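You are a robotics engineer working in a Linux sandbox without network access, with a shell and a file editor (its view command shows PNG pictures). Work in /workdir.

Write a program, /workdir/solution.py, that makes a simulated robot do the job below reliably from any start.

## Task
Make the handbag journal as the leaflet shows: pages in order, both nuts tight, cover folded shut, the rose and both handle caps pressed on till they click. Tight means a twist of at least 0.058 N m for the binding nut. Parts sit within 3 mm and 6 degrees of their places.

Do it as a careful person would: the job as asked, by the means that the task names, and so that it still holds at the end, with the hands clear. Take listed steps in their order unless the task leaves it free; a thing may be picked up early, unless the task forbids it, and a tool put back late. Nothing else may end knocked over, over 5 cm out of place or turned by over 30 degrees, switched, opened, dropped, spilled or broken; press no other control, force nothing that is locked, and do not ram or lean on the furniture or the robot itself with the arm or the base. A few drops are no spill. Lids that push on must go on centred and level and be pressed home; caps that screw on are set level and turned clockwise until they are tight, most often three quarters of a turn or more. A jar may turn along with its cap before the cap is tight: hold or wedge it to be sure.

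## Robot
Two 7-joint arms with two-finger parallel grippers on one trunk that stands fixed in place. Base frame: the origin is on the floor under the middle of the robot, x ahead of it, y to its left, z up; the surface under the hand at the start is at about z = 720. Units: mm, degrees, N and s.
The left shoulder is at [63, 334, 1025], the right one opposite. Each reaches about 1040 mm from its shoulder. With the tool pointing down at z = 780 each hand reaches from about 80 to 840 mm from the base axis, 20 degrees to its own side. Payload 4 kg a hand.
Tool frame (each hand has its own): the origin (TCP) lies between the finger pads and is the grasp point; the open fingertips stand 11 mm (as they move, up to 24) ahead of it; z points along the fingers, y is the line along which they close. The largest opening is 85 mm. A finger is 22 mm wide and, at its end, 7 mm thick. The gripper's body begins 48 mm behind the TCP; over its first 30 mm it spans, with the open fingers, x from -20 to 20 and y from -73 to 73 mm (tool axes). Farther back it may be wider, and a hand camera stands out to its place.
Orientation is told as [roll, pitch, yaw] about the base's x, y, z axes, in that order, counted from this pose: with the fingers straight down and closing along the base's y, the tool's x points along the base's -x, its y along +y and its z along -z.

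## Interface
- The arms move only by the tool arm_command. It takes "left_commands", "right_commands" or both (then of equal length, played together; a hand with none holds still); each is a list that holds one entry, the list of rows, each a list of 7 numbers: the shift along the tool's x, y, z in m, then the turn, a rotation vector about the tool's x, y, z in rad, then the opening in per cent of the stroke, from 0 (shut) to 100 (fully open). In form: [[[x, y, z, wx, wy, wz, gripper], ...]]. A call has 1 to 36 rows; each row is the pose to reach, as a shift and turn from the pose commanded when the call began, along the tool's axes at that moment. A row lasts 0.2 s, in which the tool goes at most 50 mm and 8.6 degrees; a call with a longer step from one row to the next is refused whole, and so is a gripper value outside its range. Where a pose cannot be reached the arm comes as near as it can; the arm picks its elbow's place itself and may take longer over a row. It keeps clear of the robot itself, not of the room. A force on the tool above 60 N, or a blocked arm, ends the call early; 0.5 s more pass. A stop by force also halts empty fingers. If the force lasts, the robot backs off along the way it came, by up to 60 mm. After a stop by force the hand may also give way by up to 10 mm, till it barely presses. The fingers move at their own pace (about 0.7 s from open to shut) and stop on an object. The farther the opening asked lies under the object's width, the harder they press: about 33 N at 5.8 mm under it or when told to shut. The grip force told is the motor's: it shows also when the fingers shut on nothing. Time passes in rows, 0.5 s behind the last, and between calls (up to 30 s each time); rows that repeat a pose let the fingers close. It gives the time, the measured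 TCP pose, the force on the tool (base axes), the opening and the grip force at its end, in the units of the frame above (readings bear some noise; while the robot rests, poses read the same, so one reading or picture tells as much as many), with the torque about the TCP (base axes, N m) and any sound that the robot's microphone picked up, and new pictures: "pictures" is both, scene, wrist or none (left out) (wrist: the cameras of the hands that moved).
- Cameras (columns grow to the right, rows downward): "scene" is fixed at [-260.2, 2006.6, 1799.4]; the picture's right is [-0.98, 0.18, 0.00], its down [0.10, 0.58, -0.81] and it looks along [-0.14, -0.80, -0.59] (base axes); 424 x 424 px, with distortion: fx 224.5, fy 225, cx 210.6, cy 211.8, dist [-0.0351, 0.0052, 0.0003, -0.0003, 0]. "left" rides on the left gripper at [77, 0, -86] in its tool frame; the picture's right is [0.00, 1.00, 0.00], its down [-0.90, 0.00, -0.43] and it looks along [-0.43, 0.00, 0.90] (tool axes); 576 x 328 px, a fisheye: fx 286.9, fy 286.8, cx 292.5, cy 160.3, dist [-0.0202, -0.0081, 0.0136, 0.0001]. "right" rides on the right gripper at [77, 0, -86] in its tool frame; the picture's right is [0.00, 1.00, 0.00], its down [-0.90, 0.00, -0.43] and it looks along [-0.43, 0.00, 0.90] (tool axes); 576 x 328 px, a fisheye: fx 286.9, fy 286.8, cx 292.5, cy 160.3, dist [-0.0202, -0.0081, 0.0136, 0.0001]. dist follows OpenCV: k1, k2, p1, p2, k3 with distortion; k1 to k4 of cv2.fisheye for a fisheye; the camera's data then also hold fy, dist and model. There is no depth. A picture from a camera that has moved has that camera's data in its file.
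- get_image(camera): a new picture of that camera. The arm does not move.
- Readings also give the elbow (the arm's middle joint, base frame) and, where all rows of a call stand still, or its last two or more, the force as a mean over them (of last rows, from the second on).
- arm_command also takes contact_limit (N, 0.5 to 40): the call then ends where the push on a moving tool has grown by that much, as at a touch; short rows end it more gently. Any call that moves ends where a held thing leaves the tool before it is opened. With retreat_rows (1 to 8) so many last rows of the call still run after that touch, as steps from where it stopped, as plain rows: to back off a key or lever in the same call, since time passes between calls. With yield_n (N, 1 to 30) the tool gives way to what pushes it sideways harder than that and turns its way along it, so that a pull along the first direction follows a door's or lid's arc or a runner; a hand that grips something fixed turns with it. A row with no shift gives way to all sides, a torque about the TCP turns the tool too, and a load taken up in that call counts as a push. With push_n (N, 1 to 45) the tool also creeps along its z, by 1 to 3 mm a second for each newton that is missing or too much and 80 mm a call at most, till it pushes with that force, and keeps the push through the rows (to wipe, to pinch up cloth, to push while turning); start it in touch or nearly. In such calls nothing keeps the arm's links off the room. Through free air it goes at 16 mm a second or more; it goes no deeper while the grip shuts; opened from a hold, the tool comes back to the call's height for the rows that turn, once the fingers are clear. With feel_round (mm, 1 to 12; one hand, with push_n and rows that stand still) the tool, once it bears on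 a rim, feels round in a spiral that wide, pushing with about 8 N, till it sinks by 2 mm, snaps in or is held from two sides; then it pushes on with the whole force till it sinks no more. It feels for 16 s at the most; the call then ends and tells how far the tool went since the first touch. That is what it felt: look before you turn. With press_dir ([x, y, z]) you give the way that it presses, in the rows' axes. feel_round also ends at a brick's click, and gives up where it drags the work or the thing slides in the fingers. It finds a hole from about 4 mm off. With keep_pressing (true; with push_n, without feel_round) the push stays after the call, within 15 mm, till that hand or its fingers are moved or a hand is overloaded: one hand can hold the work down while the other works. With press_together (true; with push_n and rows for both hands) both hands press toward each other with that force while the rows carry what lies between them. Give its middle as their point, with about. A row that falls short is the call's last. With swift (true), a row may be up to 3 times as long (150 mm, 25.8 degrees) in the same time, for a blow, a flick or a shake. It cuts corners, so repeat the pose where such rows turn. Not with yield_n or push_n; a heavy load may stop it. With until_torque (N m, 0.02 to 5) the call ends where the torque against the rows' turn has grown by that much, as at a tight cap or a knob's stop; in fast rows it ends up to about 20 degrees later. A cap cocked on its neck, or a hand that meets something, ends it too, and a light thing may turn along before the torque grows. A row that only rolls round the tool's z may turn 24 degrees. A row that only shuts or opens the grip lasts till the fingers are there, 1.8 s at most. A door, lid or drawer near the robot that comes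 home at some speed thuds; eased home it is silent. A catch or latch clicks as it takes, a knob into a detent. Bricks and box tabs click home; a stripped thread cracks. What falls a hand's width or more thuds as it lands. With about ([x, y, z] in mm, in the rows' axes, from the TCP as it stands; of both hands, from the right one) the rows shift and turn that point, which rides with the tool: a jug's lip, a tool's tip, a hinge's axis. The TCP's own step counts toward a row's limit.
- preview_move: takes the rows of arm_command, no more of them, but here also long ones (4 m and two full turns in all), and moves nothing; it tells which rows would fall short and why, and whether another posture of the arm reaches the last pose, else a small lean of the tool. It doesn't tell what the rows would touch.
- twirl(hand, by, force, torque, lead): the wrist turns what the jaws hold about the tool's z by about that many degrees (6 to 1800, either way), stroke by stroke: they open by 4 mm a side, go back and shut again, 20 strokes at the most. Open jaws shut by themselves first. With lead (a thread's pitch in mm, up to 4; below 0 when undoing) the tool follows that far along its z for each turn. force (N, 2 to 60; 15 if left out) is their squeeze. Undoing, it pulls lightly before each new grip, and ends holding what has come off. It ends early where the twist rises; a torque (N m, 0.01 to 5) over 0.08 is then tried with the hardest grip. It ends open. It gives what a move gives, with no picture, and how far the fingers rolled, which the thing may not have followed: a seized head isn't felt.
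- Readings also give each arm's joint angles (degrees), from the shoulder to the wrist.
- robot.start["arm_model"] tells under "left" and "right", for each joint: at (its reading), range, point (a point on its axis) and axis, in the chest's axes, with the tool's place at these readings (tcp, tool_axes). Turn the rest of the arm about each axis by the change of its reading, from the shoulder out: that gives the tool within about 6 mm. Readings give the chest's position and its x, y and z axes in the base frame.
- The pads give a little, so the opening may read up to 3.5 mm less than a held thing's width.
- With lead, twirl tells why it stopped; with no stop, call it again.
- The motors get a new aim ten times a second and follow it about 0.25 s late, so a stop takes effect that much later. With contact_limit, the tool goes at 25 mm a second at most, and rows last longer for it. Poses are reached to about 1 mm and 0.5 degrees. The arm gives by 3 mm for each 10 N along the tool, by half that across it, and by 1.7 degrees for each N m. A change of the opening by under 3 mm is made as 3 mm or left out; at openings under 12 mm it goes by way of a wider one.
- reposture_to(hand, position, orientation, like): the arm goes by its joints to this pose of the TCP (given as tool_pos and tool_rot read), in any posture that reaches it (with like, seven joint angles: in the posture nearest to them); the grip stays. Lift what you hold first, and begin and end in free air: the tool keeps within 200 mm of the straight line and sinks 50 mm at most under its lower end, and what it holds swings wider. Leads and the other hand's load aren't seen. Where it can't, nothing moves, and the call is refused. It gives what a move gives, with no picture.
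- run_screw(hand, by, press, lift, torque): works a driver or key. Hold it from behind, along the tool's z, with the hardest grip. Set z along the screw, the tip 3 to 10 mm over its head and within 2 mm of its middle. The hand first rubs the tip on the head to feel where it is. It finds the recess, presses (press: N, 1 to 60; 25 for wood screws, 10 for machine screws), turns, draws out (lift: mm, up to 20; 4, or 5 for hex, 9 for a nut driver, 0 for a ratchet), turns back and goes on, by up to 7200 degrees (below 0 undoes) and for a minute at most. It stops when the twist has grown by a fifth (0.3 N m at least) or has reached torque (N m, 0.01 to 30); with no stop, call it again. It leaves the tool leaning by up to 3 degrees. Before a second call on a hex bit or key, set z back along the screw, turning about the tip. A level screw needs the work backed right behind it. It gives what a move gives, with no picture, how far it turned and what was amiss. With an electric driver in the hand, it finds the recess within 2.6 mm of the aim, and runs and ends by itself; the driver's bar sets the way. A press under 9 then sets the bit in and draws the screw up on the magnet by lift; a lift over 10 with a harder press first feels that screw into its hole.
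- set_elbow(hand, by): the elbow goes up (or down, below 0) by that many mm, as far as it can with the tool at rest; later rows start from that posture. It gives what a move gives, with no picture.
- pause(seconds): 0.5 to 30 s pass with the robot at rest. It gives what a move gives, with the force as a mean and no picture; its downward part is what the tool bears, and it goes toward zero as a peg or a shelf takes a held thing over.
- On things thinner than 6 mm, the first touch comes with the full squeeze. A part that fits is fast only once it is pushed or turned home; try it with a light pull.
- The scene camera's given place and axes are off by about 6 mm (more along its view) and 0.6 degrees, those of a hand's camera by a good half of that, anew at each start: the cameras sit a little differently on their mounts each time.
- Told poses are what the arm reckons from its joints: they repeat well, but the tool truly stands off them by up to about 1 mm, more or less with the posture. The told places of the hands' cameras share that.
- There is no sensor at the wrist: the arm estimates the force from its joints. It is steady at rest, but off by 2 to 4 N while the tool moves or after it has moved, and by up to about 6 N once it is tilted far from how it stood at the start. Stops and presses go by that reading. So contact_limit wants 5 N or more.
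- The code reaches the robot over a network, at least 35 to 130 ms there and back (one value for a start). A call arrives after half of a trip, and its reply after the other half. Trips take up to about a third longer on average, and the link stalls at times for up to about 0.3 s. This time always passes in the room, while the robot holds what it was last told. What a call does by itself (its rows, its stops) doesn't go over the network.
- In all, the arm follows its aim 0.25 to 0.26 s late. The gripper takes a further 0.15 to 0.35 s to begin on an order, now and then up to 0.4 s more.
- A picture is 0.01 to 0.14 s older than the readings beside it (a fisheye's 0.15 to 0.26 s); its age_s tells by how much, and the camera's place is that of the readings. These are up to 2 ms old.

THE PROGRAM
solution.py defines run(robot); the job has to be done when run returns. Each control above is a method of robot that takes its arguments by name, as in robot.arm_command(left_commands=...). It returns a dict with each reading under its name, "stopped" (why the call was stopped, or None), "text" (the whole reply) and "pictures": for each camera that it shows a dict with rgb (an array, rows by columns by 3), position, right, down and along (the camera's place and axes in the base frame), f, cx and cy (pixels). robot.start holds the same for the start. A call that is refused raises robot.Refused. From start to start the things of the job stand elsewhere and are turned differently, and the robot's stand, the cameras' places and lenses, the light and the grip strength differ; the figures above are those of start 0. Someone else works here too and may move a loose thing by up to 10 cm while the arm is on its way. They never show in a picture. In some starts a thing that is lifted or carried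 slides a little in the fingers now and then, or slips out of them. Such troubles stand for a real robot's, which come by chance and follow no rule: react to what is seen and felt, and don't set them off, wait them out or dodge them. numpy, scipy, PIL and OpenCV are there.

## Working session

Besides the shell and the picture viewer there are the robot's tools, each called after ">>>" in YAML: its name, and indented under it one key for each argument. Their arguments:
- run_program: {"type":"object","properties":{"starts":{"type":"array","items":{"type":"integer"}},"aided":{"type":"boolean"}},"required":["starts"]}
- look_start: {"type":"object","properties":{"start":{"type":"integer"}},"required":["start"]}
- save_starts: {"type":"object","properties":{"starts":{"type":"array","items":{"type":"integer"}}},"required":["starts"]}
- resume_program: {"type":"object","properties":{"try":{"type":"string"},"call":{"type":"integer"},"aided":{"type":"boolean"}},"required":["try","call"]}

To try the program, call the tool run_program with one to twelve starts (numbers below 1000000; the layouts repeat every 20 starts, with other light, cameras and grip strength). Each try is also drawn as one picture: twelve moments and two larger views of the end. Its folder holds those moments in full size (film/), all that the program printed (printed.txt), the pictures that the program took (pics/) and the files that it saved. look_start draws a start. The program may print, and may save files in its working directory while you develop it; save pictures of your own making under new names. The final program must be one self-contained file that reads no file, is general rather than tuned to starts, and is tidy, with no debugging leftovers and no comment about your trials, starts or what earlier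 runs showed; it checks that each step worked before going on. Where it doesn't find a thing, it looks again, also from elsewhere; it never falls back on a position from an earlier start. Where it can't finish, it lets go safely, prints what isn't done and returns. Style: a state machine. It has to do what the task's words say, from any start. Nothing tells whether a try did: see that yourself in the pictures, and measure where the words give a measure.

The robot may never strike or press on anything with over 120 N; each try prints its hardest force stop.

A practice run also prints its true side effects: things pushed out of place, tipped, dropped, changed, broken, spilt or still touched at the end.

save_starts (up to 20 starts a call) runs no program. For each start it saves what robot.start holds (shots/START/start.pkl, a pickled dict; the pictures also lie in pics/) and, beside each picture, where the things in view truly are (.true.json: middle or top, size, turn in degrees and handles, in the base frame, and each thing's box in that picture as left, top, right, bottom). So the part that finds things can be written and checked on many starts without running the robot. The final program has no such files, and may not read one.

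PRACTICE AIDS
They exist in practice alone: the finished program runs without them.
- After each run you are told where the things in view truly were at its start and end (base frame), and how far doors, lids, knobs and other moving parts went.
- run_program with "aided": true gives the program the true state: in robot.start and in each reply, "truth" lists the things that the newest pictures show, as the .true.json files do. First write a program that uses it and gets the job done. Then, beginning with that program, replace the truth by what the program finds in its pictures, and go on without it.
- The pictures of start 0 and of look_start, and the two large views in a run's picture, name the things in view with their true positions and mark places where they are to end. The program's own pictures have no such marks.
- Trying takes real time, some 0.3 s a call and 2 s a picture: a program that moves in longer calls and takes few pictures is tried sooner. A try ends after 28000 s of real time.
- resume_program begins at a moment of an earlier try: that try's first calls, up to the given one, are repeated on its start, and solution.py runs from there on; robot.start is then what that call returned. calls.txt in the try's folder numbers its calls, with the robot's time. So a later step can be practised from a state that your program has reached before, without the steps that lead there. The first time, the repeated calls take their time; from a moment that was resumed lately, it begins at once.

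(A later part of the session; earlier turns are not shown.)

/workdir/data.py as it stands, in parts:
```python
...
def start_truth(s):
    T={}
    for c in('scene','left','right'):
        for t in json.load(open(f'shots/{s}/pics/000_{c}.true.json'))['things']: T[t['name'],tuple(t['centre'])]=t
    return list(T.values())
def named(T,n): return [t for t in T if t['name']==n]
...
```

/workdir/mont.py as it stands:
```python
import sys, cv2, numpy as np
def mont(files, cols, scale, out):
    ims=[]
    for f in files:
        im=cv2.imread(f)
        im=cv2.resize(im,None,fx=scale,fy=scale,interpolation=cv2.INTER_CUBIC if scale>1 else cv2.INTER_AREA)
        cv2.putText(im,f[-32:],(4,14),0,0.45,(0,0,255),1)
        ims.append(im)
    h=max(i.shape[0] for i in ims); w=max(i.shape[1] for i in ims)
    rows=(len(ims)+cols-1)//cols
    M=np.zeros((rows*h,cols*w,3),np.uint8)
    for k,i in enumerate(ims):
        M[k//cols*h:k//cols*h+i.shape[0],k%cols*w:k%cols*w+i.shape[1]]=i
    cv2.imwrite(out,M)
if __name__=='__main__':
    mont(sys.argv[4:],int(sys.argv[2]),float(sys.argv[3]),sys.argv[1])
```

```bash
cd /workdir; cat src/e3_handle.py src/f_arm.py dbg.py dev.py data.py
```

```text
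# ---------------------------------------------------------------- finding the handle and the folded bag

def bead_at(run):
    """A bead's centre and the way along the string, at a distance from the handle's apex."""
    angle = np.clip(np.degrees(run / HANDLE_RADIUS), -90, 90)
    along = toward(90 - angle)
    return (vec(-HANDLE_LEG, 0, 0) + HANDLE_RADIUS * toward(180 - angle)
            + along * (run - np.radians(angle) * HANDLE_RADIUS), along)


BEADS = np.array([bead_at(BEAD_PITCH * (k + 0.5)) for k in range(-14, 14)])
BLUE_BEADS = BEADS[abs(np.arange(-14, 14) + 0.5) % 3 == 0.5, 0]
HANDLE_MIDDLE = vec(-45, 0, 0)
EYELET_RINGS = np.concatenate([circle(vec(0, side * HANDLE_RADIUS, EYELET_THICK / 2), radius)
                               for side in (1, -1) for radius in (3.0, 7.8)])


def handle_shape(eye):
    sight = unit(BEADS[:, 0] - eye)
    across = unit(np.cross(sight, BEADS[:, 1]))
    along = np.cross(across, sight)
    rims = [np.stack([BEADS[:, 0] + BEAD_RADIUS * (c * across + s * along), c * along - s * across], 1)
            for c, s, _ in map(toward, (-40, 0, 40, 140, 180, 220))]
    return np.concatenate([EYELET_RINGS, *rims])


def spot_handle(view, hidden):
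    """The handle's rough pose anywhere in a picture, by its blue beads, and how well it matches."""
    cells = plane_grid(-90, 90, -90, 90, 1.5) + HANDLE_MIDDLE
    beads = np.exp(-(np.linalg.norm(cells[:, :, None] - BLUE_BEADS, axis=3).min(2) / 3.5) ** 2)
    grid, colours, seen = view.overhead(BLOCK_Z + 2, 1.5)
    blue = np.minimum(standout(-warmth(colours), 1.7, 4.5, 7, 1) / 0.05, 1) * (seen & ~hidden(grid))
    middle, score = best_match(np.maximum(blue, 0), grid, beads / beads.sum(), np.arange(0, 360, 2.0))
    return middle @ pose(-HANDLE_MIDDLE), score


def bead_marks(view, handle):
    """The blue beads that a picture shows near their expected places, and their pixels."""
    places, found = [], []
    for bead in BLUE_BEADS[abs(BLUE_BEADS[:, 1]) > BEAD_PITCH]:
        grid = apply(handle, bead) + plane_grid(-18, 18, -18, 18, 1)
        colours, seen = view.sample(grid)
        blue = np.pad(standout(-warmth(colours), 3, 7, 10, 1)[9:-9, 9:-9], 9)
        cell = np.unravel_index(blue.argmax(), blue.shape)
        if blue[cell] > 0.015 and seen[12:-12, 12:-12].all():
            places.append(bead)
            found.append(grid[cell])
    return np.reshape(places, (-1, 3)), view.pixel(np.reshape(found, (-1, 3)))


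def fit_handle(views, handle, sigma=ANY_WAY):
    """The handle's pose near a guess, or None."""
    for _ in range(2):
        marks = [(view, *bead_marks(view, handle)) for view in views]
        if sum(len(places) for _, places, _ in marks) < 4:
            return None,0
        handle = adjust(handle, lambda guess: 0.5 * mark_errors(marks, guess), sigma)
    handle, met = fit_edges(views, handle, handle_shape, sigma, (2, 1.5, 1, 0.8))
    return handle,met

# ---------------------------------------------------------------- the arms

class Trouble(Exception):
    """A step did not go as it should."""


TRAVEL_Z = 815.0
STROKE = 85.0


class Arm:
    """One arm: its measured pose, the pose last commanded, and its camera."""

    def __init__(self, robot, name):
        self.robot, self.name = robot, name
        self.side = 1 if name == "left" else -1
        self.shoulder = (np.array(robot.start["chest position"])
                         + robot.start["arm_model"][name]["point"][1])
        self.correction = np.zeros(7)
        self.adopt(robot.start)
        self.opening = STROKE

    def read(self, reply):
        self.reply = reply
        angles = Rotation.from_euler("xyz", reply[self.name + "_tool_rot"], degrees=True)
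        self.pose = pose(reply[self.name + "_tool_pos"], angles.as_matrix() @ TOOL_DOWN)
        self.width = reply[self.name + "_width"]
        self.force = np.array(reply[self.name + "_wrist_force"])

    def adopt(self, reply):
        """Takes the measured pose as the commanded one, after a call that found its own way."""
        self.read(reply)
        self.aim = self.pose
        wound = self.bearing(self.pose) - 180 - self.side * reply[self.name + "_joint angles"][6]
        self.yaw = wound + wrap(yaw_and_lean(self.pose)[0] - wound)
        return reply

    def bearing(self, target):
        """The direction of the forearm as the leant tool sees it; the last joint turns from there."""
        reach = apply(target, (0, 0, -310)) - self.shoulder
        bend = np.arccos(np.clip((norm(reach) ** 2 + 314 ** 2 - 421 ** 2) / (628 * norm(reach)), -1, 1))
        slope = min(bend - np.arcsin(unit(reach)[2]), 1.2)
        forearm = toward(heading(reach)) * np.cos(slope) - UP * np.sin(slope)
        return heading(turn(-yaw_and_lean(target)[1]) @ forearm)

    def view(self):
        return View(self.reply["pictures"][self.name], self.correction, self.width)

    def strain(self, target):
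        """By how many mm the wrist would be outside its comfortable distance from the shoulder."""
        distance = norm(apply(target, (0, 0, -310)) - self.shoulder)
        return max(0.0, distance - 712, 275 - distance)

    def eased(self, target):
        """The pose, leant about its TCP as little as brings it into comfortable reach."""
        axis = unit(np.cross(UP, target[:3, 3] - self.shoulder))
        leant = [pose(target[:3, 3], turn(axis * angle) @ target[:3, :3])
                 for angle in sorted(range(-45, 46), key=abs)]
        return min(leant, key=self.strain)

    def winding(self, *targets):
        """The yaw of the first target, in the turn that leaves the wrist most room for them all."""
        yaws = np.unwrap([yaw_and_lean(target)[0] for target in targets], period=360)
        offsets = [yaw - self.bearing(target) for yaw, target in zip(yaws, targets)]
        middle = (min(offsets) + max(offsets)) / 2
        near = middle + 360 * round((self.yaw - yaws[0]) / 360)
        if abs(near + 180) + (max(offsets) - min(offsets)) / 2 < 175:
            return yaws[0] + near - middle
        return yaws[0] + wrap(middle + 180) - 180 - middle

    def move(self, *targets, opening=None, step=45.0, yaw=None, rest=0, loaded=False, **options):
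        """Goes through the targets in straight lines; gives why it stopped early, or None.

        yaw names the last target's yaw in full turns; loaded says the tool ends pressing on something.
        """
        if opening is not None:
            self.opening = float(np.clip(opening, 0, STROKE))
        rows = []
        position, (_, lean), angle = self.aim[:3, 3], yaw_and_lean(self.aim), self.yaw
        for target in targets:
            new_angle, new_lean = yaw_and_lean(target)
            near = angle if yaw is None or target is not targets[-1] else yaw
            new_angle = near + wrap(new_angle - near)
            count = int(np.ceil(max(norm(target[:3, 3] - position) / step, 1,
                                    np.hypot(new_angle - angle, 1.3 * norm(new_lean - lean)) / 7.5)))
            for k in np.arange(1, count + 1) / count:
                row_angle = angle + k * (new_angle - angle)
                rows.append((pose(position + k * (target[:3, 3] - position),
                                  tool(row_angle, lean + k * (new_lean - lean))), row_angle))
            position, lean, angle = target[:3, 3], new_lean, new_angle
        rows += (rows[-1:] or [(self.aim, self.yaw)]) * max(rest, 0 if rows else 1)
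        while rows:
            batch, rows = rows[:36], rows[36:]
            steps = [inverse(self.aim) @ row for row, _ in batch]
            commands = [[*map(float, s[:3, 3] / 1000), *map(float, np.radians(rotvec_of(s))),
                         self.opening / STROKE * 100] for s in steps]
            extra = {k: v for k, v in options.items() if not (rows and k == "pictures")}
            reply = self.robot.arm_command(**{self.name + "_commands": [commands]}, **extra)
            self.read(reply)
            self.aim, self.yaw = batch[-1]
            stopped = reply["stopped"] or ("out of reach" if "out of reach" in reply["text"] else None)
            if stopped:
                self.adopt(reply)
                return stopped
            distance, angle = gap(self.aim, self.pose)
            if not loaded and (distance > 2 or angle > 1):
                self.adopt(reply)
        return None

    def go(self, *targets, **options):
        """A move that must get there."""
        stopped = self.move(*targets, **options)
        if stopped:
            raise Trouble(f"the {self.name} arm stopped: {stopped}")

    def settle(self, target, tolerance=0.3, **options):
        """Goes to a pose and takes out what the motors leave over."""
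        self.go(target, rest=1, **options)
        for _ in range(3):
            distance, angle = gap(self.pose, target)
            if distance < tolerance and angle < 0.5:
                break
            self.aim = self.pose
            self.go(target, rest=1)
        self.aim = target

    def travel(self, target, *later, height=TRAVEL_Z, **options):
        """Goes up, across and down to a pose, with the wrist turned to suit the later poses too."""
        height = max(height, min(self.aim[2, 3], target[2, 3]))
        way = [at_height(self.aim, height)] if self.aim[2, 3] < height - 1 else []
        above = at_height(target, max(height, target[2, 3]))
        self.go(*way, above, yaw=self.winding(target, *later),
                **(options if target[2, 3] >= height else {"opening": options.get("opening")}))
        if target[2, 3] < height:
            self.go(target, step=25, **options)

    def shoot(self, target=None, *later):
        """A picture from a pose, taken once the arm has come to rest."""
        if target is None:
            self.go(rest=1, pictures="wrist")
        else:
            self.travel(target, *later, rest=3, pictures="wrist")
        return self.view()

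    def grip(self, opening, **options):
        self.move(opening=opening, rest=1, **options)

    def touch(self, target, limit=6.0):
        """Moves gently toward a pose; tells whether something was met on the way."""
        stopped = self.move(target, step=2.0, contact_limit=limit)
        if stopped == "out of reach":
            raise Trouble(f"the {self.name} arm cannot reach that far")
        return stopped is not None

    def tip_z(self):
        return apply(self.pose, (0, 0, finger_reach(self.width)))[2]

    def park(self):
        if self.side * self.aim[1, 3] < 480:
            self.travel(pose((400, 520 * self.side, 900), tool(self.yaw)), height=860, opening=STROKE)



import time
T0=time.time()
np.set_printoptions(suppress=True,linewidth=200,precision=2)
def P(m): return None if m is None else (m[:3,3].round(2).tolist(),round(yaw_of(m),2),round(tilt_of(m),2))
def extra(r): return '|'.join(l for l in r['text'].split('\n') if not l.startswith(('left_','right_','time_s','chest','left joints','right joints')))
def show(a,tag=''):
    r=a.reply
    print(tag,a.name[0],r['time_s'],'real',int(time.time()-T0),a.pose[:3,3],r[a.name+'_tool_rot'],'w',a.width,'gf',r[a.name+'_gripper_force'],'F',a.force,'T',r[a.name+'_wrist_torque'],extra(r)[:260])
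def truth(r,*names):
    out=[t for t in r.get('truth',[]) if any(n in t['name'] for n in names)]
    return out
def ptruth(r,*names):
    print('   T:','; '.join(f"{t['name'].replace('journal cover','c')} {[int(x) for x in t['centre']]} {t.get('yaw','')} {t.get('tilt','')} {t.get('now','')}" for t in truth(r,*names)))
def resumed(robot):
    if 'arm_model' not in robot.start:
        robot.start['arm_model']={n:{'point':[[0,0,0],[63,s*334,0]]} for n,s in(('left',1),('right',-1))}
    L,R=Arm(robot,'left'),Arm(robot,'right')
    L.correction=vec(0.006,0.4,1.772,0.064,-0.206,-0.041,0); R.correction=vec(-0.838,0.81,-5.277,-0.289,0.517,-0.01,-0.02)
    for a in (L,R):
        a.opening=min(85,a.width)
    return L,R
def angles(a):
    r=a.robot.get_image(camera='scene'); T={t['name']:t for t in truth(a.reply,'cover','rose')+truth(r,'cover','rose')}
    print('   A:','; '.join(f"{n.replace('journal cover','c')} {t.get('now',(t['centre'],t.get('yaw'),t.get('tilt')))}" for n,t in T.items()))
import glob,json,time,sys
exec(''.join(open(f).read() for f in sorted(glob.glob('/workdir/src/[a-e]*.py'))))
np.set_printoptions(suppress=True,linewidth=200,precision=2)
def load(f,corr=np.zeros(7),width=85.):
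    d=json.load(open(f[:-4]+'.json')); d['rgb']=cv2.imread(f)[...,::-1].copy(); return View(d,corr,width)
def save(ims,cols=1,out='view/a.png',scale=1):
    ims=[np.clip(np.dstack([i]*3) if i.ndim==2 else i,0,255).astype(np.uint8) for i in ims]
    if scale!=1: ims=[cv2.resize(i,None,fx=scale,fy=scale,interpolation=cv2.INTER_CUBIC if scale>1 else cv2.INTER_AREA) for i in ims]
    h=max(i.shape[0] for i in ims); w=max(i.shape[1] for i in ims)
    M=np.zeros(((len(ims)+cols-1)//cols*h,cols*w,3),np.uint8)
    for k,i in enumerate(ims): M[k//cols*h:k//cols*h+i.shape[0],k%cols*w:k%cols*w+i.shape[1]]=i
    cv2.imwrite(out,M[...,::-1])
def P(m): return None if m is None else (m[:3,3].round(2).tolist(),round(yaw_of(m),2),round(tilt_of(m),2))
def overlay(v,*sets,scale=3,crop=None):
    im=cv2.resize(np.clip(v.rgb,0,255).astype(np.uint8),None,fx=scale,fy=scale,interpolation=cv2.INTER_CUBIC)
    for pts,col in zip(sets,((255,0,0),(0,0,255),(0,200,0),(255,0,255),(0,255,255))):
        for q in v.pixel(np.asarray(pts).reshape(-1,3)): cv2.circle(im,tuple(int(round(x)) for x in (q+.5)*scale-.5),1,col,-1)
    if crop is not None: im=im[crop[1]*scale:crop[3]*scale,crop[0]*scale:crop[2]*scale]
    return im
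def pics(run,hand): return sorted(glob.glob(f'runs/{run}/pics/*{hand}.png'))
def toolpose(v): return v.told@inverse(CAMERA_MOUNT)
from dev import *
def dataset(s):
    d=json.load(open(f'runs/018_start{s}/data.json'))
    fs=sorted(f for f in glob.glob(f'runs/018_start{s}/pics/*.png') if not f.split('/')[-1].startswith('000'))
    return fs,d['truth']
STARTS=(1,10,11,13,15,16,18)
def start_truth(s):
    T={}
    for c in('scene','left','right'):
        for t in json.load(open(f'shots/{s}/pics/000_{c}.true.json'))['things']: T[t['name'],tuple(t['centre'])]=t
    return list(T.values())
def named(T,n): return [t for t in T if t['name']==n]
def board_of(T):
    pg=sorted(named(T,'board page'),key=lambda t:t['centre'][1])
    return flat(pg[2]['centre'],pg[2]['yaw']+90) if len(pg)==5 else None
```

```bash
cd /workdir; cat e1.py e2.py e3.py
```

```text
def calib(a,cover):
    c=apply(cover,(10,0,0)); V=[]
    y0=-20 if a.name=='right' else -60
    for d,yaw in (((0,0,170),y0),((0,70,85),y0),((0,-70,85),y0),((0,0,85),y0-80),((0,0,85),y0-160),((-30,30,75),y0-160)):
        V.append(a.shoot(pose(c+d,tool(yaw))))
    a.correction,cover=calibrate(V,cover,a.correction); print(a.name,a.correction.round(3).tolist(),P(cover),a.reply[a.name+'_joint angles'])
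    return cover
def run(robot):
    L,R=Arm(robot,'left'),Arm(robot,'right')
    R.park()
    calib(L,flat([512,49,735.6],90))
    for p in ((339,335),(590,316),(308,392)):
        for h in (70,25):
            L.shoot(pose((*p,734+h),tool(0 if p[0]>400 else -180)))
    L.park()
    cover=calib(R,flat([512,49,735.6],90))
    for p in ((263,-363),(294,-292),(492,-233)):
        for h in (90,30):
            R.shoot(R.eased(pose((*p,734+h),tool(-180))))
    R.park()
    a=L
    G=pose((0,40,finger_reach(54)-5),tool(90))
    for n,y in enumerate((70,-115,255,-22,163)):
        page=flat([347,y,737],90)
        v=a.shoot(raised(page@G,40)); page=fit_page(v,page,NEAR_LEVEL); print('page',P(page))
        page=levelled(at_height(page,737))
        a.go(raised(page@G,12),opening=66); a.settle(raised(page@G,9)); a.touch(page@G)
        a.grip(52,pictures='wrist')
        held=inverse(a.pose)@page
        print('gripped',P(fit_page(a.view(),page,(10,10,2,2,2,5))))
        seat=cover@flat((PAGE_SEAT,0,3*n+3))
        a.go(raised(a.aim,20),step=10)
        hover=at_height(seat,735.6+22.5+3+5)
        a.travel(hover@inverse(held),height=800); v=a.shoot()
        c=fit_cover([v],cover); p=fit_page(v,a.pose@held,(10,10,2,2,2,5)); print('cover',P(c),'page',P(p),'exp',P(a.pose@held))
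        held=inverse(a.pose)@p
        seat=levelled(c)@flat((PAGE_SEAT,0,3*n+3))
        tgt=at_height(seat,735.6+22.5+3+1.5)@inverse(held)
        a.settle(tgt)
        print('  touched',a.touch(raised(seat,3)@inverse(held)),a.pose[:3,3]-(raised(seat,3)@inverse(held))[:3,3])
        a.grip(62); a.go(raised(a.aim,50),step=15,rest=2,pictures='wrist'); a.grip(85)
    print('cover',P(c))
def run(robot):
    L,R=resumed(robot); a=L
    cover=flat((512.7,48.3,735.6),90)
    nut=flat((339.7,334.5,726))
    G=pose((0,0,24.3+1.5),tool(-180))
    a.travel(raised(nut@G,14),opening=32); a.settle(raised(nut@G,10)); a.touch(nut@G); a.grip(11,pictures='wrist'); show(a,'grip')
    held=inverse(a.pose)@nut
    post=apply(cover,BINDING_POSTS[0]+UP*BINDING_HEIGHT)
    a.travel(flat(post+UP*6,130)@inverse(held),height=790); a.settle(flat(post+UP*2,130)@inverse(held)); a.shoot(); show(a,'over')
    print('touch',a.touch(flat(post-UP*10,130)@inverse(held)),'nut bottom over cover',apply(a.pose@held,(0,0,0))-cover[:3,3]); show(a)
    a.shoot()
    for k in range(7):
        s=a.move(a.aim@flat((0,0,0),45),push_n=6,until_torque=0.08,loaded=True); show(a,f'turn {k} {s}')
        a.adopt(a.reply)
        if s: break
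    a.shoot(); ptruth(a.reply,'nut','cover ')
def run(robot):
    L,R=resumed(robot); a=L
    for t in (0.06,0.075,0.09,0.11,0.14,0.18,0.24,0.32):
        r=robot.twirl(hand='left',by=90,force=15,lead=0.8,torque=t); a.adopt(r); print(t,r['time_s'],a.yaw,extra(r))
        r=robot.get_image(camera='left'); print([(t['centre'],t['yaw']) for t in truth(r,'nut','page')][-3:-1])
        if 'crack' in a.reply['text']: break
```

```bash
cd /workdir; cat e4.py e5.py e6.py e7.py; ls runs; nproc; free -g
```

```text
def corner(cover,side,u,z,width,outer=False,v=0.0,lean=50):
    return cover@pose((u,v,z),tool(-90,(0,side*lean,0)))@pose((0,-side*(width/2+7*outer),-finger_reach(width)))
def arc(centre,side,r,a): return centre[0]+side*r*np.cos(np.radians(a)),centre[1]+r*np.sin(np.radians(a))
def run(robot):
    L,R=resumed(robot)
    cl,cr=flat((512.7,48.3,735.6),90),flat((512.1,46.8,735.6),90)
    L.travel(corner(cl,1,185,30,85),opening=85); show(L,'L ready'); print(L.yaw,L.reply['left_joint angles'])
    R.travel(corner(cr,-1,-44,15,0,True,v=25),opening=0); print(R.yaw,R.reply['right_joint angles'])
    print(R.touch(corner(cr,-1,-44,-3,0,True,v=25))); R.go(raised(R.aim,-1.5),loaded=True); show(R,'hold')
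    L.go(corner(cl,1,185,10,85),step=15); L.settle(corner(cl,1,185,-3.1,85),step=5); L.go(corner(cl,1,172,-3.1,85),step=3)
    A,B=(51,-.8),(51,25.2)
    L.go(*[corner(cl,1,*arc(A,1,r,a),85) for r,a in ((119,0),(116,2),(112,5),(108,10),(104,15),(100,20),(98,25),(96,30),(94,40),(92,50),(90,60),(88,70),(86,80),(84,90))],rest=2,pictures='wrist'); show(L,'90'); angles(L)
    L.go(*[corner(cl,1,*arc(B,1,r,a),85) for r,a in ((54,100),(48,110),(42,120))],rest=2,pictures='wrist'); show(L,'120'); angles(L)
    R.go(raised(R.aim,12),step=5); R.go(corner(cr,-1,-75,12,0,True,v=25)); print(R.touch(corner(cr,-1,-75,-3,0,True,v=25))); R.go(raised(R.aim,-1.5),loaded=True)
    for w in (60,35,12,0):
        L.go(corner(cl,1,*arc(B,1,34,135),w,True),opening=w,step=4,rest=2)
    L.shoot(); show(L,'shut'); angles(L)
    L.go(*[corner(cl,1,*arc(B,1,r,a),0,True) for r,a in ((35,142),(36,150),(37,157),(38,162))],step=3,rest=2,pictures='wrist'); show(L,'162'); angles(L)
    L.go(corner(cl,1,*arc(B,1,35,168),0,True),step=1,rest=2,pictures='wrist'); show(L,'168'); angles(L)
    print(L.touch(corner(cl,1,*arc(B,1,35,182),0,True))); L.shoot(); show(L,'down'); angles(L)
    print('corner',apply(inverse(cl)@L.pose,(0,7,finger_reach(0))))
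def corner(cover,side,u,z,width,outer=False,v=0.0,lean=50):
    return cover@pose((u,v,z),tool(-90,(0,side*lean,0)))@pose((0,-side*(width/2+7*outer),-finger_reach(width)))
def spot(side,s,t,d):
    w=26 if side>0 else 28
    p=vec(51,-.8,0)+w*toward(s)+d*toward(t)+.8*toward(t-90)
    return side*p[0],p[1]
def run(robot):
    L,R=resumed(robot); L.opening=85; R.opening=0
    cl,cr=flat((512.7,48.3,735.6),90),flat((512.1,46.8,735.6),90)
    L.go(*[corner(cl,1,*spot(1,101,t,d),85,t>130) for t,d in ((120,38),(130,32),(140,28),(150,26))],step=8,rest=2,pictures='wrist'); show(L,'150'); angles(L)
    for w in (60,35,12,0):
        print(L.move(corner(cl,1,*spot(1,101,148,26),w,True),opening=w,step=3,rest=1))
    L.shoot(); show(L,'shut'); angles(L)
    L.go(corner(cl,1,*spot(1,101,163,26),0,True),step=2,rest=2,pictures='wrist'); show(L,'163'); angles(L)
    L.go(corner(cl,1,*spot(1,89,166,26),0,True),step=1.5,rest=2,pictures='wrist'); show(L,'back'); angles(L)
    print(L.touch(raised(corner(cl,1,*spot(1,89,180,26),0,True),-5))); L.shoot(); show(L,'down'); angles(L)
    print('corner',apply(inverse(cl)@L.pose,(0,7,finger_reach(0))))
    L.go(raised(L.aim,-1),loaded=True)
    L.go(moved(L.aim,(0,3,0)),step=1,loaded=True,rest=2,pictures='wrist'); show(L,'drag'); angles(L)
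    print('corner',apply(inverse(cl)@L.pose,(0,7,finger_reach(0))))
def corner(cover,side,u,z,width,outer=False,v=0.0,lean=50):
    return cover@pose((u,v,z),tool(-90,(0,side*lean,0)))@pose((0,-side*(width/2+4*outer),-finger_reach(width)))
def spot(side,s,t,d):
    w=26 if side>0 else 28
    p=vec(51,-.8,0)+w*toward(s)+d*toward(t)+.8*toward(t-90)
    return side*p[0],p[1]
def run(robot):
    L,R=resumed(robot); L.opening=0; R.opening=0
    cl,cr=flat((512.7,48.3,735.6),90),flat((512.1,46.8,735.6),90)
    V=30; W=56
    def C(u,z,w,outer=False,lean=48): return corner(cr,-1,u,z,w,outer,V,lean)
    R.go(raised(R.aim,25),step=8); R.go(C(-146,25,W),opening=W); R.go(C(-146,6,W),step=10); R.settle(C(-146,-2.6,W),step=4); show(R,'low'); R.go(C(-134,-2.8,W),C(-131,-2.3,W),C(-128,0,W),C(-125,4,W),step=2,rest=2,pictures='wrist'); angles(R)
    R.go(*[C(*spot(-1,s,t,d),W) for s,t,d in ((8,9,42),(16,18,39),(28,31,36),(42,46,33),(56,62,31),(70,77,30),(84,92,29))],step=10,rest=2,pictures='wrist'); show(R,'90'); angles(R)
    print(R.move(*[C(*spot(-1,s,t,d),W,t>135) for s,t,d in ((95,107,27),(97,120,25),(97,135,24),(97,150,22))],step=5,rest=2,pictures='wrist')); show(R,'150'); angles(R)
    for w in (35,12,0):
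        print(R.move(C(*spot(-1,97,148,22),w,True),opening=w,step=3,rest=1))
    R.shoot(); angles(R)
    print(R.touch(raised(C(*spot(-1,92,180,21),0,True),-4))); R.shoot(); show(R,'down'); angles(R)
    p=apply(inverse(cr)@R.pose,(0,-4,finger_reach(0))); print('corner',p)
    R.go(C(p[0],p[2]-.5,0,True,60),loaded=True,rest=2,pictures='wrist'); show(R,'lean'); angles(R)
    L.go(moved(L.aim,(0,15,15)),step=3,rest=3,pictures='wrist'); angles(L)
    L.go(moved(L.aim,(0,60,40)))
    rose=flat((308.7,391.5,726)); G=L.eased(pose((308.7,391.5,726+24+2.5),tool(-180))); print(yaw_and_lean(G))
    L.travel(raised(G,18),opening=42); L.settle(raised(G,14)); L.touch(G); L.grip(0,pictures='wrist'); show(L,'rose')
    held=inverse(L.pose)@rose
    L.go(raised(L.aim,30),step=10)
    top=apply(cl,CLASP_POST+UP*CLASP_HEIGHT)
    over=flat(top+UP*6,90)@inverse(held)
    L.travel(raised(over,25),height=840); show(L,'above'); L.settle(over,step=8); L.shoot(); show(L,'over')
    print(L.touch(raised(over,-18))); print('rose foot',apply(inverse(cl)@L.pose@held,(0,0,0))); show(L,'touch')
    for f in (15,22,30,38,45):
        s=L.move(push_n=f,press_dir=list(-UP@L.aim[:3,:3]),rest=8,loaded=True); show(L,f'press {f}'); print('rose foot',apply(inverse(cl)@L.pose@held,(0,0,0)))
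        if s or 'click' in L.reply['text']: break
    L.adopt(L.reply)
    L.shoot(); angles(L)
    L.grip(40); L.go(raised(L.aim,50),step=10); R.go(moved(R.aim,(0,-30,30)),step=5); L.shoot(); angles(L)
import json
def vantage(point,h,yaw):
    return pose(point+UP*(h-86)+toward(yaw)*(77-0.2*h),tool(yaw))
def run(robot):
    L,R=Arm(robot,'left'),Arm(robot,'right')
    T={}; tags=[]
    def note(r):
        for t in r.get('truth',[]): T[(t['name'],tuple(t['centre']))]={k:v for k,v in t.items() if k!='box'}
    def snap(a,tag,p):
        try:
            a.shoot(a.eased(p)); note(a.reply); tags.append((a.name,tag))
        except Trouble as e: print(tag,e,P(p))
    def named(n): return [t for t in T.values() if t['name']==n]
    note(robot.start); R.park()
    for y in (330,60,-150): snap(L,'high',vantage(vec(450,y,726),370,0))
    b=vec(*named('pressing block')[0]['centre']); b[2]=726
    snap(L,'cover',vantage(vec(*named('journal cover')[0]['centre'][:2],735),230,0))
    for t in sorted(named('board page'),key=lambda t:t['centre'][1])[::2]: snap(L,'page',vantage(vec(*t['centre']),170,-180))
    for dx,dy,yaw in ((-150,300,-180),(-10,300,-180)): snap(L,'sweep',vantage(b+(dx,dy,0),230,yaw))
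    for t in named('binding nut')+named('rose button'):
        c=vec(*t['centre']); yaw=-180 if c[0]<b[0] else -90
        snap(L,t['name'],pose(c+UP*75+toward(yaw)*65,tool(yaw))); snap(L,t['name'],pose(c+UP*32,tool(yaw)))
    L.park()
    for dx,dy,yaw in ((-170,-320,-180),(-30,-320,-180)): snap(R,'sweep',vantage(b+(dx,dy,0),230,yaw))
    for t in named('handle cap'):
        c=vec(*t['centre']); yaw=-180
        snap(R,t['name'],pose(c+UP*75+toward(yaw)*65,tool(yaw))); snap(R,t['name'],pose(c+UP*32,tool(yaw)))
        if t['tilt']>20:
            for yaw in (-90,-270,-340): snap(R,'tipped',pose(c+UP*32,tool(yaw)))
    c=vec(*named('bead handle')[0]['centre'])
    for yaw in (-90,-270): snap(R,'handle',vantage(c,190,yaw))
    json.dump({'truth':list(T.values()),'tags':tags},open('data.json','w'))
    print('real',int(T0)%10000,int(time.time()-T0))
002_start0
003_start0
003_start20
003_start3
003_start4
003_start6
004_start6
005_start6
006_start6
007_start6
008_start6
009_start6
010_start6
011_start6
012_start6
013_start6
014_start6
015_start6
016_start6
017_start6
018_start0
018_start1
018_start10
018_start11
018_start13
018_start15
018_start16
018_start18
2
               total        used        free      shared  buff/cache   available
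Mem:               3           0           3           0           0           3
Swap:              0           0           0
```

View /workdir/start0/pics/000_right.png

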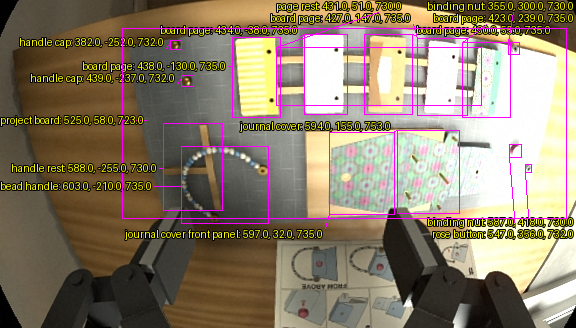

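```bash
cd /workdir; ls -t view | head -50; ls runs/002_start0/pics | head -30; ls runs/003_start0/pics | head -40; cat runs/017_start6/printed.txt | cut -c1-420 | head -70
```

```text
a.png
b.png
pages.pkl
c.png
000_left.json
000_left.png
000_right.json
000_right.png
000_scene.json
000_scene.png
001_right.json
001_right.png
002_right.json
002_right.png
003_right.json
003_right.png
005_right.json
005_right.png
006_right.json
006_right.png
007_right.json
007_right.png
000_left.json
000_left.png
000_right.json
000_right.png
000_scene.json
000_scene.png
002_right.json
002_right.png
003_right.json
003_right.png
005_right.json
005_right.png
low r 299.4 real 52 [482.4 -95.2 767.4] [47.8, 0.0, 0.3] w 56.1 gf 0.1 F [ 0.8 -1.2  2. ] T [0.01, 0.06, 0.14] 
   A: c ([513.0, 50.0, 753.0], -90.0, 0); rose button ([308.0, 392.0, 732.0], 0.0, 0); c spine 92.8; c front panel 94.8; c flap 3.9; c top strip 6.0
90 r 306.8 real 84 [481.8  -2.3 825.7] [47.8, 0.0, 0.3] w 56.1 gf 0.1 F [ 0.6 -1.2  1.7] T [-0.02, -0.05, 0.11] 
   A: c ([513.0, 50.0, 753.0], -90.0, 0); rose button ([308.0, 392.0, 732.0], 0.0, 0); c spine 92.9; c front panel 94.7; c flap 7.4; c top strip 80.9
None
150 r 309.7 real 99 [481.8  24.8 810.9] [47.8, -0.1, 0.3] w 56.1 gf 0.3 F [ 1.  -2.3  2. ] T [0.12, -0.05, 0.16] 
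   A: c ([513.0, 50.0, 753.0], -90.0, 0); rose button ([308.0, 392.0, 732.0], 0.0, 0); c spine 92.8; c flap 44.3; c front panel 94.8; c top strip 98.7
None
None
None
   A: c ([513.0, 50.0, 753.0], -90.0, 0); rose button ([308.0, 392.0, 732.0], 0.0, 0); c spine 92.6; c flap 40.2; c front panel 95.0; c top strip 98.9
True
down r 318.1 real 139 [482.    2.4 787. ] [48.0, -0.2, 0.3] w 0.0 gf 26.7 F [-0.2 -0.8  3. ] T [-0.21, 0.04, 0.03] 
   A: c ([513.0, 50.0, 753.0], -90.0, 0); rose button ([308.0, 392.0, 732.0], 0.0, 0); c spine 92.4; c flap 59.4; c front panel 95.1; c top strip 99.2
corner [-29.21  30.11  32.34]
lean r 319.8 real 148 [481.9  -0.8 783.7] [60.2, 0.4, -0.1] w 0.0 gf 25.9 F [ 0.3 -2.7  6.4] T [-0.19, 0.0, 0.16] 
   A: c ([513.0, 50.0, 753.0], -90.0, 0); rose button ([308.0, 392.0, 732.0], 0.0, 0); c spine 91.9; c flap 59.9; c front panel 95.0; c top strip 98.9
   A: c ([513.0, 50.0, 753.0], -90.0, 0); rose button ([308.0, 392.0, 732.0], 0.0, 0); c flap 60.1; c spine 91.2; c top strip 98.9; c front panel 95.0
(-180.0, array([-0.89,  3.9 ,  0.  ]))
rose l 338.3 real 231 [308.8 391.2 752.1] [1.0, -3.7, -179.6] w 23.9 gf 32.6 F [0.  1.1 0. ] T [-0.13, -0.08, -0.06] 
above l 344.0 real 260 [514.4  27.  828.5] [1.2, -3.8, -89.5] w 23.9 gf 32.8 F [-1.   0.4 -0.8] T [-0.09, -0.12, 0.0] 
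over l 349.3 real 282 [512.3  25.9 804.1] [1.2, -3.8, -89.5] w 23.9 gf 32.8 F [-1.6  0.7  0. ] T [-0.02, -0.25, -0.15] 
True
rose foot [-22.25  -0.79  35.1 ]
touch l 351.3 real 292 [513.7  26.2 796.8] [1.2, -3.8, -89.4] w 23.9 gf 32.8 F [0.3 0.5 0.2] T [-0.3, -0.15, 0.16] stopped in row 7 (left hand): the force on the tool changed by as much as was asked; the commanded pose now lies on the row's line, as far along as the tool got
press 15 l 353.5 real 303 [514.5  24.6 795.5] [1.1, -4.3, -89.6] w 23.9 gf 32.4 F [-1.9  3.  15.6] T [-0.23, -0.17, 0.11] 
rose foot [-24.07  -1.55  33.8 ]
press 22 l 355.6 real 314 [515.3  21.9 791.5] [1.4, -4.4, -89.9] w 23.9 gf 32.6 F [-0.5 -1.8 16.4] T [-0.2, 0.0, 0.03] 
rose foot [-26.82  -2.48  29.8 ]
press 30 l 357.8 real 324 [516.3  21.  784.6] [1.6, -4.7, -89.9] w 23.9 gf 32.9 F [-3.1 -0.2 30.1] T [-0.02, 0.08, 0.03] 
rose foot [-27.85  -3.57  22.9 ]
press 38 l 360.0 real 334 [516.7  20.5 784.2] [1.8, -4.9, -90.0] w 23.9 gf 32.9 F [-4.   0.7 37.9] T [-0.03, 0.16, 0.01] 
rose foot [-28.44  -4.06  22.51]
press 45 l 362.2 real 345 [517.5  20.3 784.1] [1.7, -5.0, -90.0] w 23.9 gf 32.4 F [-5.6  2.3 46.1] T [-0.06, 0.33, 0.0] 
rose foot [-28.69  -4.82  22.41]
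   A: c ([515.0, 51.0, 752.0], -90.0, 0); rose button ([518.0, 18.0, 772.0], 92.0, 28); c flap 100.6; c top strip 86.8; c front panel 94.3; c spine 94.5
   A: c ([515.0, 51.0, 753.0], -90.0, 0); rose button ([518.0, 11.0, 777.0], 94.0, 25); c flap 77.7; c front panel 89.3; c top strip 77.3; c spine 88.0
```

```bash
cd /workdir; cat tab.py; python3 - <<'E'
from data import *
for s in range(20):
    T=start_truth(s)
    b=named(T,'pressing block')[0]; c=named(T,'journal cover')[0]
    f=lambda n:[(int(t['centre'][0]-b['centre'][0]),int(t['centre'][1]-b['centre'][1]),int(t['centre'][2]),int(t.get('yaw',0)),int(t.get('tilt',0))) for t in named(T,n)]
    print(s,[int(x) for x in b['centre'][:2]],int(b['yaw']),'cov',f('journal cover'),'nut',f('binding nut'),'rose',f('rose button'),'cap',f('handle cap'),'h',f('bead handle'))
E
```

```text
import json,pickle
for s in range(20):
    T={}
    for c in ['scene','right','left']:
        for t in json.load(open(f'shots/{s}/pics/000_{c}.true.json'))['things']:
            t.pop('box',None)
            T[(t['name'],tuple(t['centre']))]=t
    d=pickle.load(open(f'shots/{s}/start.pkl','rb'))
    print('==',s,d['left_tool_pos'],d['right_tool_pos'],d['chest position'])
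    for k in sorted(T):
        t=T[k]
        if t['name'] in('board page',):
            print('  pg',t['centre'],t['yaw'],end=';')
            continue
        print('  ',t['name'],[int(x) for x in t['centre']],t.get('yaw'),t.get('tilt'),t.get('foot_top_z'),{a:b for a,b in t.items() if a not in('name','centre','yaw','tilt','foot_top_z','size','moves')} or '')Traceback (most recent call last):
  File "<stdin>", line 4, in <module>
IndexError: list index out of range
```

```bash
cd /workdir; python3 - <<'E'
from data import *
for s in range(20):
    T=start_truth(s)
    b=named(T,'pressing block')
    b=b[0] if b else dict(centre=[0,0,0],yaw=0)
    f=lambda n:' '.join(str([int(t['centre'][0]-b['centre'][0]),int(t['centre'][1]-b['centre'][1]),int(t['centre'][2])-700,int(t.get('yaw',0)),int(t.get('tilt',0))]).replace(' ','') for t in named(T,n))
    print(s,[int(x) for x in b['centre'][:2]],int(b['yaw']),'cov',f('journal cover'),'N',f('binding nut'),'R',f('rose button'),'C',f('handle cap'),'H',f('bead handle'))
E
python3 mont.py view/a.png 2 1.5 runs/002_start0/pics/002_right.png runs/002_start0/pics/003_right.png runs/002_start0/pics/005_right.png runs/002_start0/pics/006_right.png
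```

```text
0 [0, 0] 0 cov [594,155,53,91,0] N [355,300,30,81,0] [587,418,30,59,0] R [547,356,32,138,0] C [439,-237,32,16,0] [382,-252,32,133,0] H [603,-210,35,-134,5]
1 [0, 0] 0 cov [593,351,49,80,4] N [525,475,30,47,0] [658,515,30,75,0] R [379,491,32,118,0] C [527,15,32,103,0] [407,-104,32,50,0] H [580,-165,33,-59,4]
2 [545, -90] -90 cov [-1,134,51,97,4] N [-179,339,30,-30,0] [-24,339,30,-84,0] R [-128,306,32,17,0] C [-139,-236,32,78,0] [-209,-333,32,-16,0] H [-6,-179,36,162,7]
3 [502, 113] -90 cov [-8,-40,53,93,0] N [-151,242,30,-61,0] [63,300,30,-40,0] R [-106,353,32,75,0] C [-158,-305,32,-135,0] [-213,-332,32,-174,0] H [44,-305,34,120,6]
4 [0, 0] 0 cov [554,60,53,-91,0] N [425,364,30,59,0] [577,252,30,157,0] R [387,410,32,40,0] C [415,-282,32,89,0] [372,-302,32,54,0] H [561,-229,36,-151,4]
5 [595, 76] -90 cov [0,-17,53,-90,0] N [-145,238,30,-73,0] [7,318,30,108,0] R [-60,194,32,-22,0] C [-26,-221,32,-36,0] [-226,-335,32,87,0] H [-11,-360,32,-47,4]
6 [0, 0] 0 cov [512,49,53,-90,0] N [339,335,30,73,0] [590,316,30,-96,0] R [308,392,32,0,0] C [263,-363,26,-38,0] [294,-292,32,83,0] H [492,-233,38,-90,0]
7 [0, 0] 0 cov [501,-74,53,-89,0] N [432,294,30,74,0] [535,270,30,159,0] R [446,222,32,166,0] C [251,-66,26,-38,0] [292,-308,32,143,0] H [472,-311,35,-44,5]
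8 [0, 0] 0 cov [546,-7,53,-91,0] N [464,348,30,134,0] [576,340,30,16,0] R [509,351,32,39,0] C [374,-295,32,97,0] [391,-348,32,165,0] H [584,-339,34,88,5]
9 [0, 0] 0 cov [604,58,53,-90,0] N [382,380,30,115,0] [657,403,30,-100,0] R [567,434,32,-138,0] C [350,-234,26,125,0] [480,-292,32,-50,0] H [654,-300,29,153,3]
10 [499, -11] -90 cov [18,253,51,-88,5] N [-162,360,30,-21,0] R [-152,317,32,-14,0] C [-227,-314,32,144,0] [-184,-248,32,119,0] H [14,-257,35,117,4]
11 [551, -104] -88 cov [1,168,49,71,4] N [-73,326,30,143,0] [41,334,30,-149,0] R [-174,355,32,136,0] C [-194,-333,32,-165,0] [-237,-288,26,-94,87] H [-6,-155,36,145,4]
12 [0, 0] 0 cov [549,59,53,-90,0] N [486,293,30,105,0] [537,264,30,-71,0] R [355,370,32,-109,0] C [364,-304,32,-136,0] [434,-154,32,49,0] H [558,-201,36,-133,4]
13 [0, 0] 0 cov [501,95,53,-88,0] N [282,381,30,-58,0] [505,471,30,74,0] R [312,462,32,-98,0] C [289,-234,32,86,0] [320,-278,32,34,0] H [513,-286,33,55,6]
14 [0, 0] 0 cov [584,130,53,-89,0] N [520,517,30,-157,0] [576,360,30,166,0] R [421,510,32,50,0] C [462,-166,32,159,0] [379,-181,32,-142,0] H [577,-96,36,27,5]
15 [493, -5] -90 cov [17,232,46,85,1] N [-137,373,30,58,0] R [-134,302,32,-90,0] C [-82,-414,26,102,0] [-197,-317,32,-172,0] H [71,-367,29,-155,3]
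16 [0, 0] 0 cov [601,44,53,-88,0] N [350,351,27,85,41] [591,284,30,-130,0] R [414,415,32,-163,0] C [516,-88,32,-79,0] [384,-270,32,47,0] H [672,-263,33,130,8]
17 [0, 0] 0 cov [607,16,53,-90,0] N [478,346,30,-75,0] [659,263,30,100,0] R [418,380,32,102,0] C [378,-227,32,143,0] [443,-230,32,-173,0] H [600,-264,35,6,5]
18 [0, 0] 0 cov [635,137,53,108,0] N [611,369,30,34,0] [695,314,30,-58,0] R [515,373,32,-138,0] C [540,-217,32,176,0] [513,-370,26,-175,87] H [667,-220,35,136,4]
19 [596, 64] -91 cov [0,-17,53,-91,0] N [-42,307,30,5,0] [35,194,30,72,0] R [-128,369,32,99,0] C [-180,-314,32,-107,0] [-218,-335,32,74,0] H [34,-315,35,-161,4]
```

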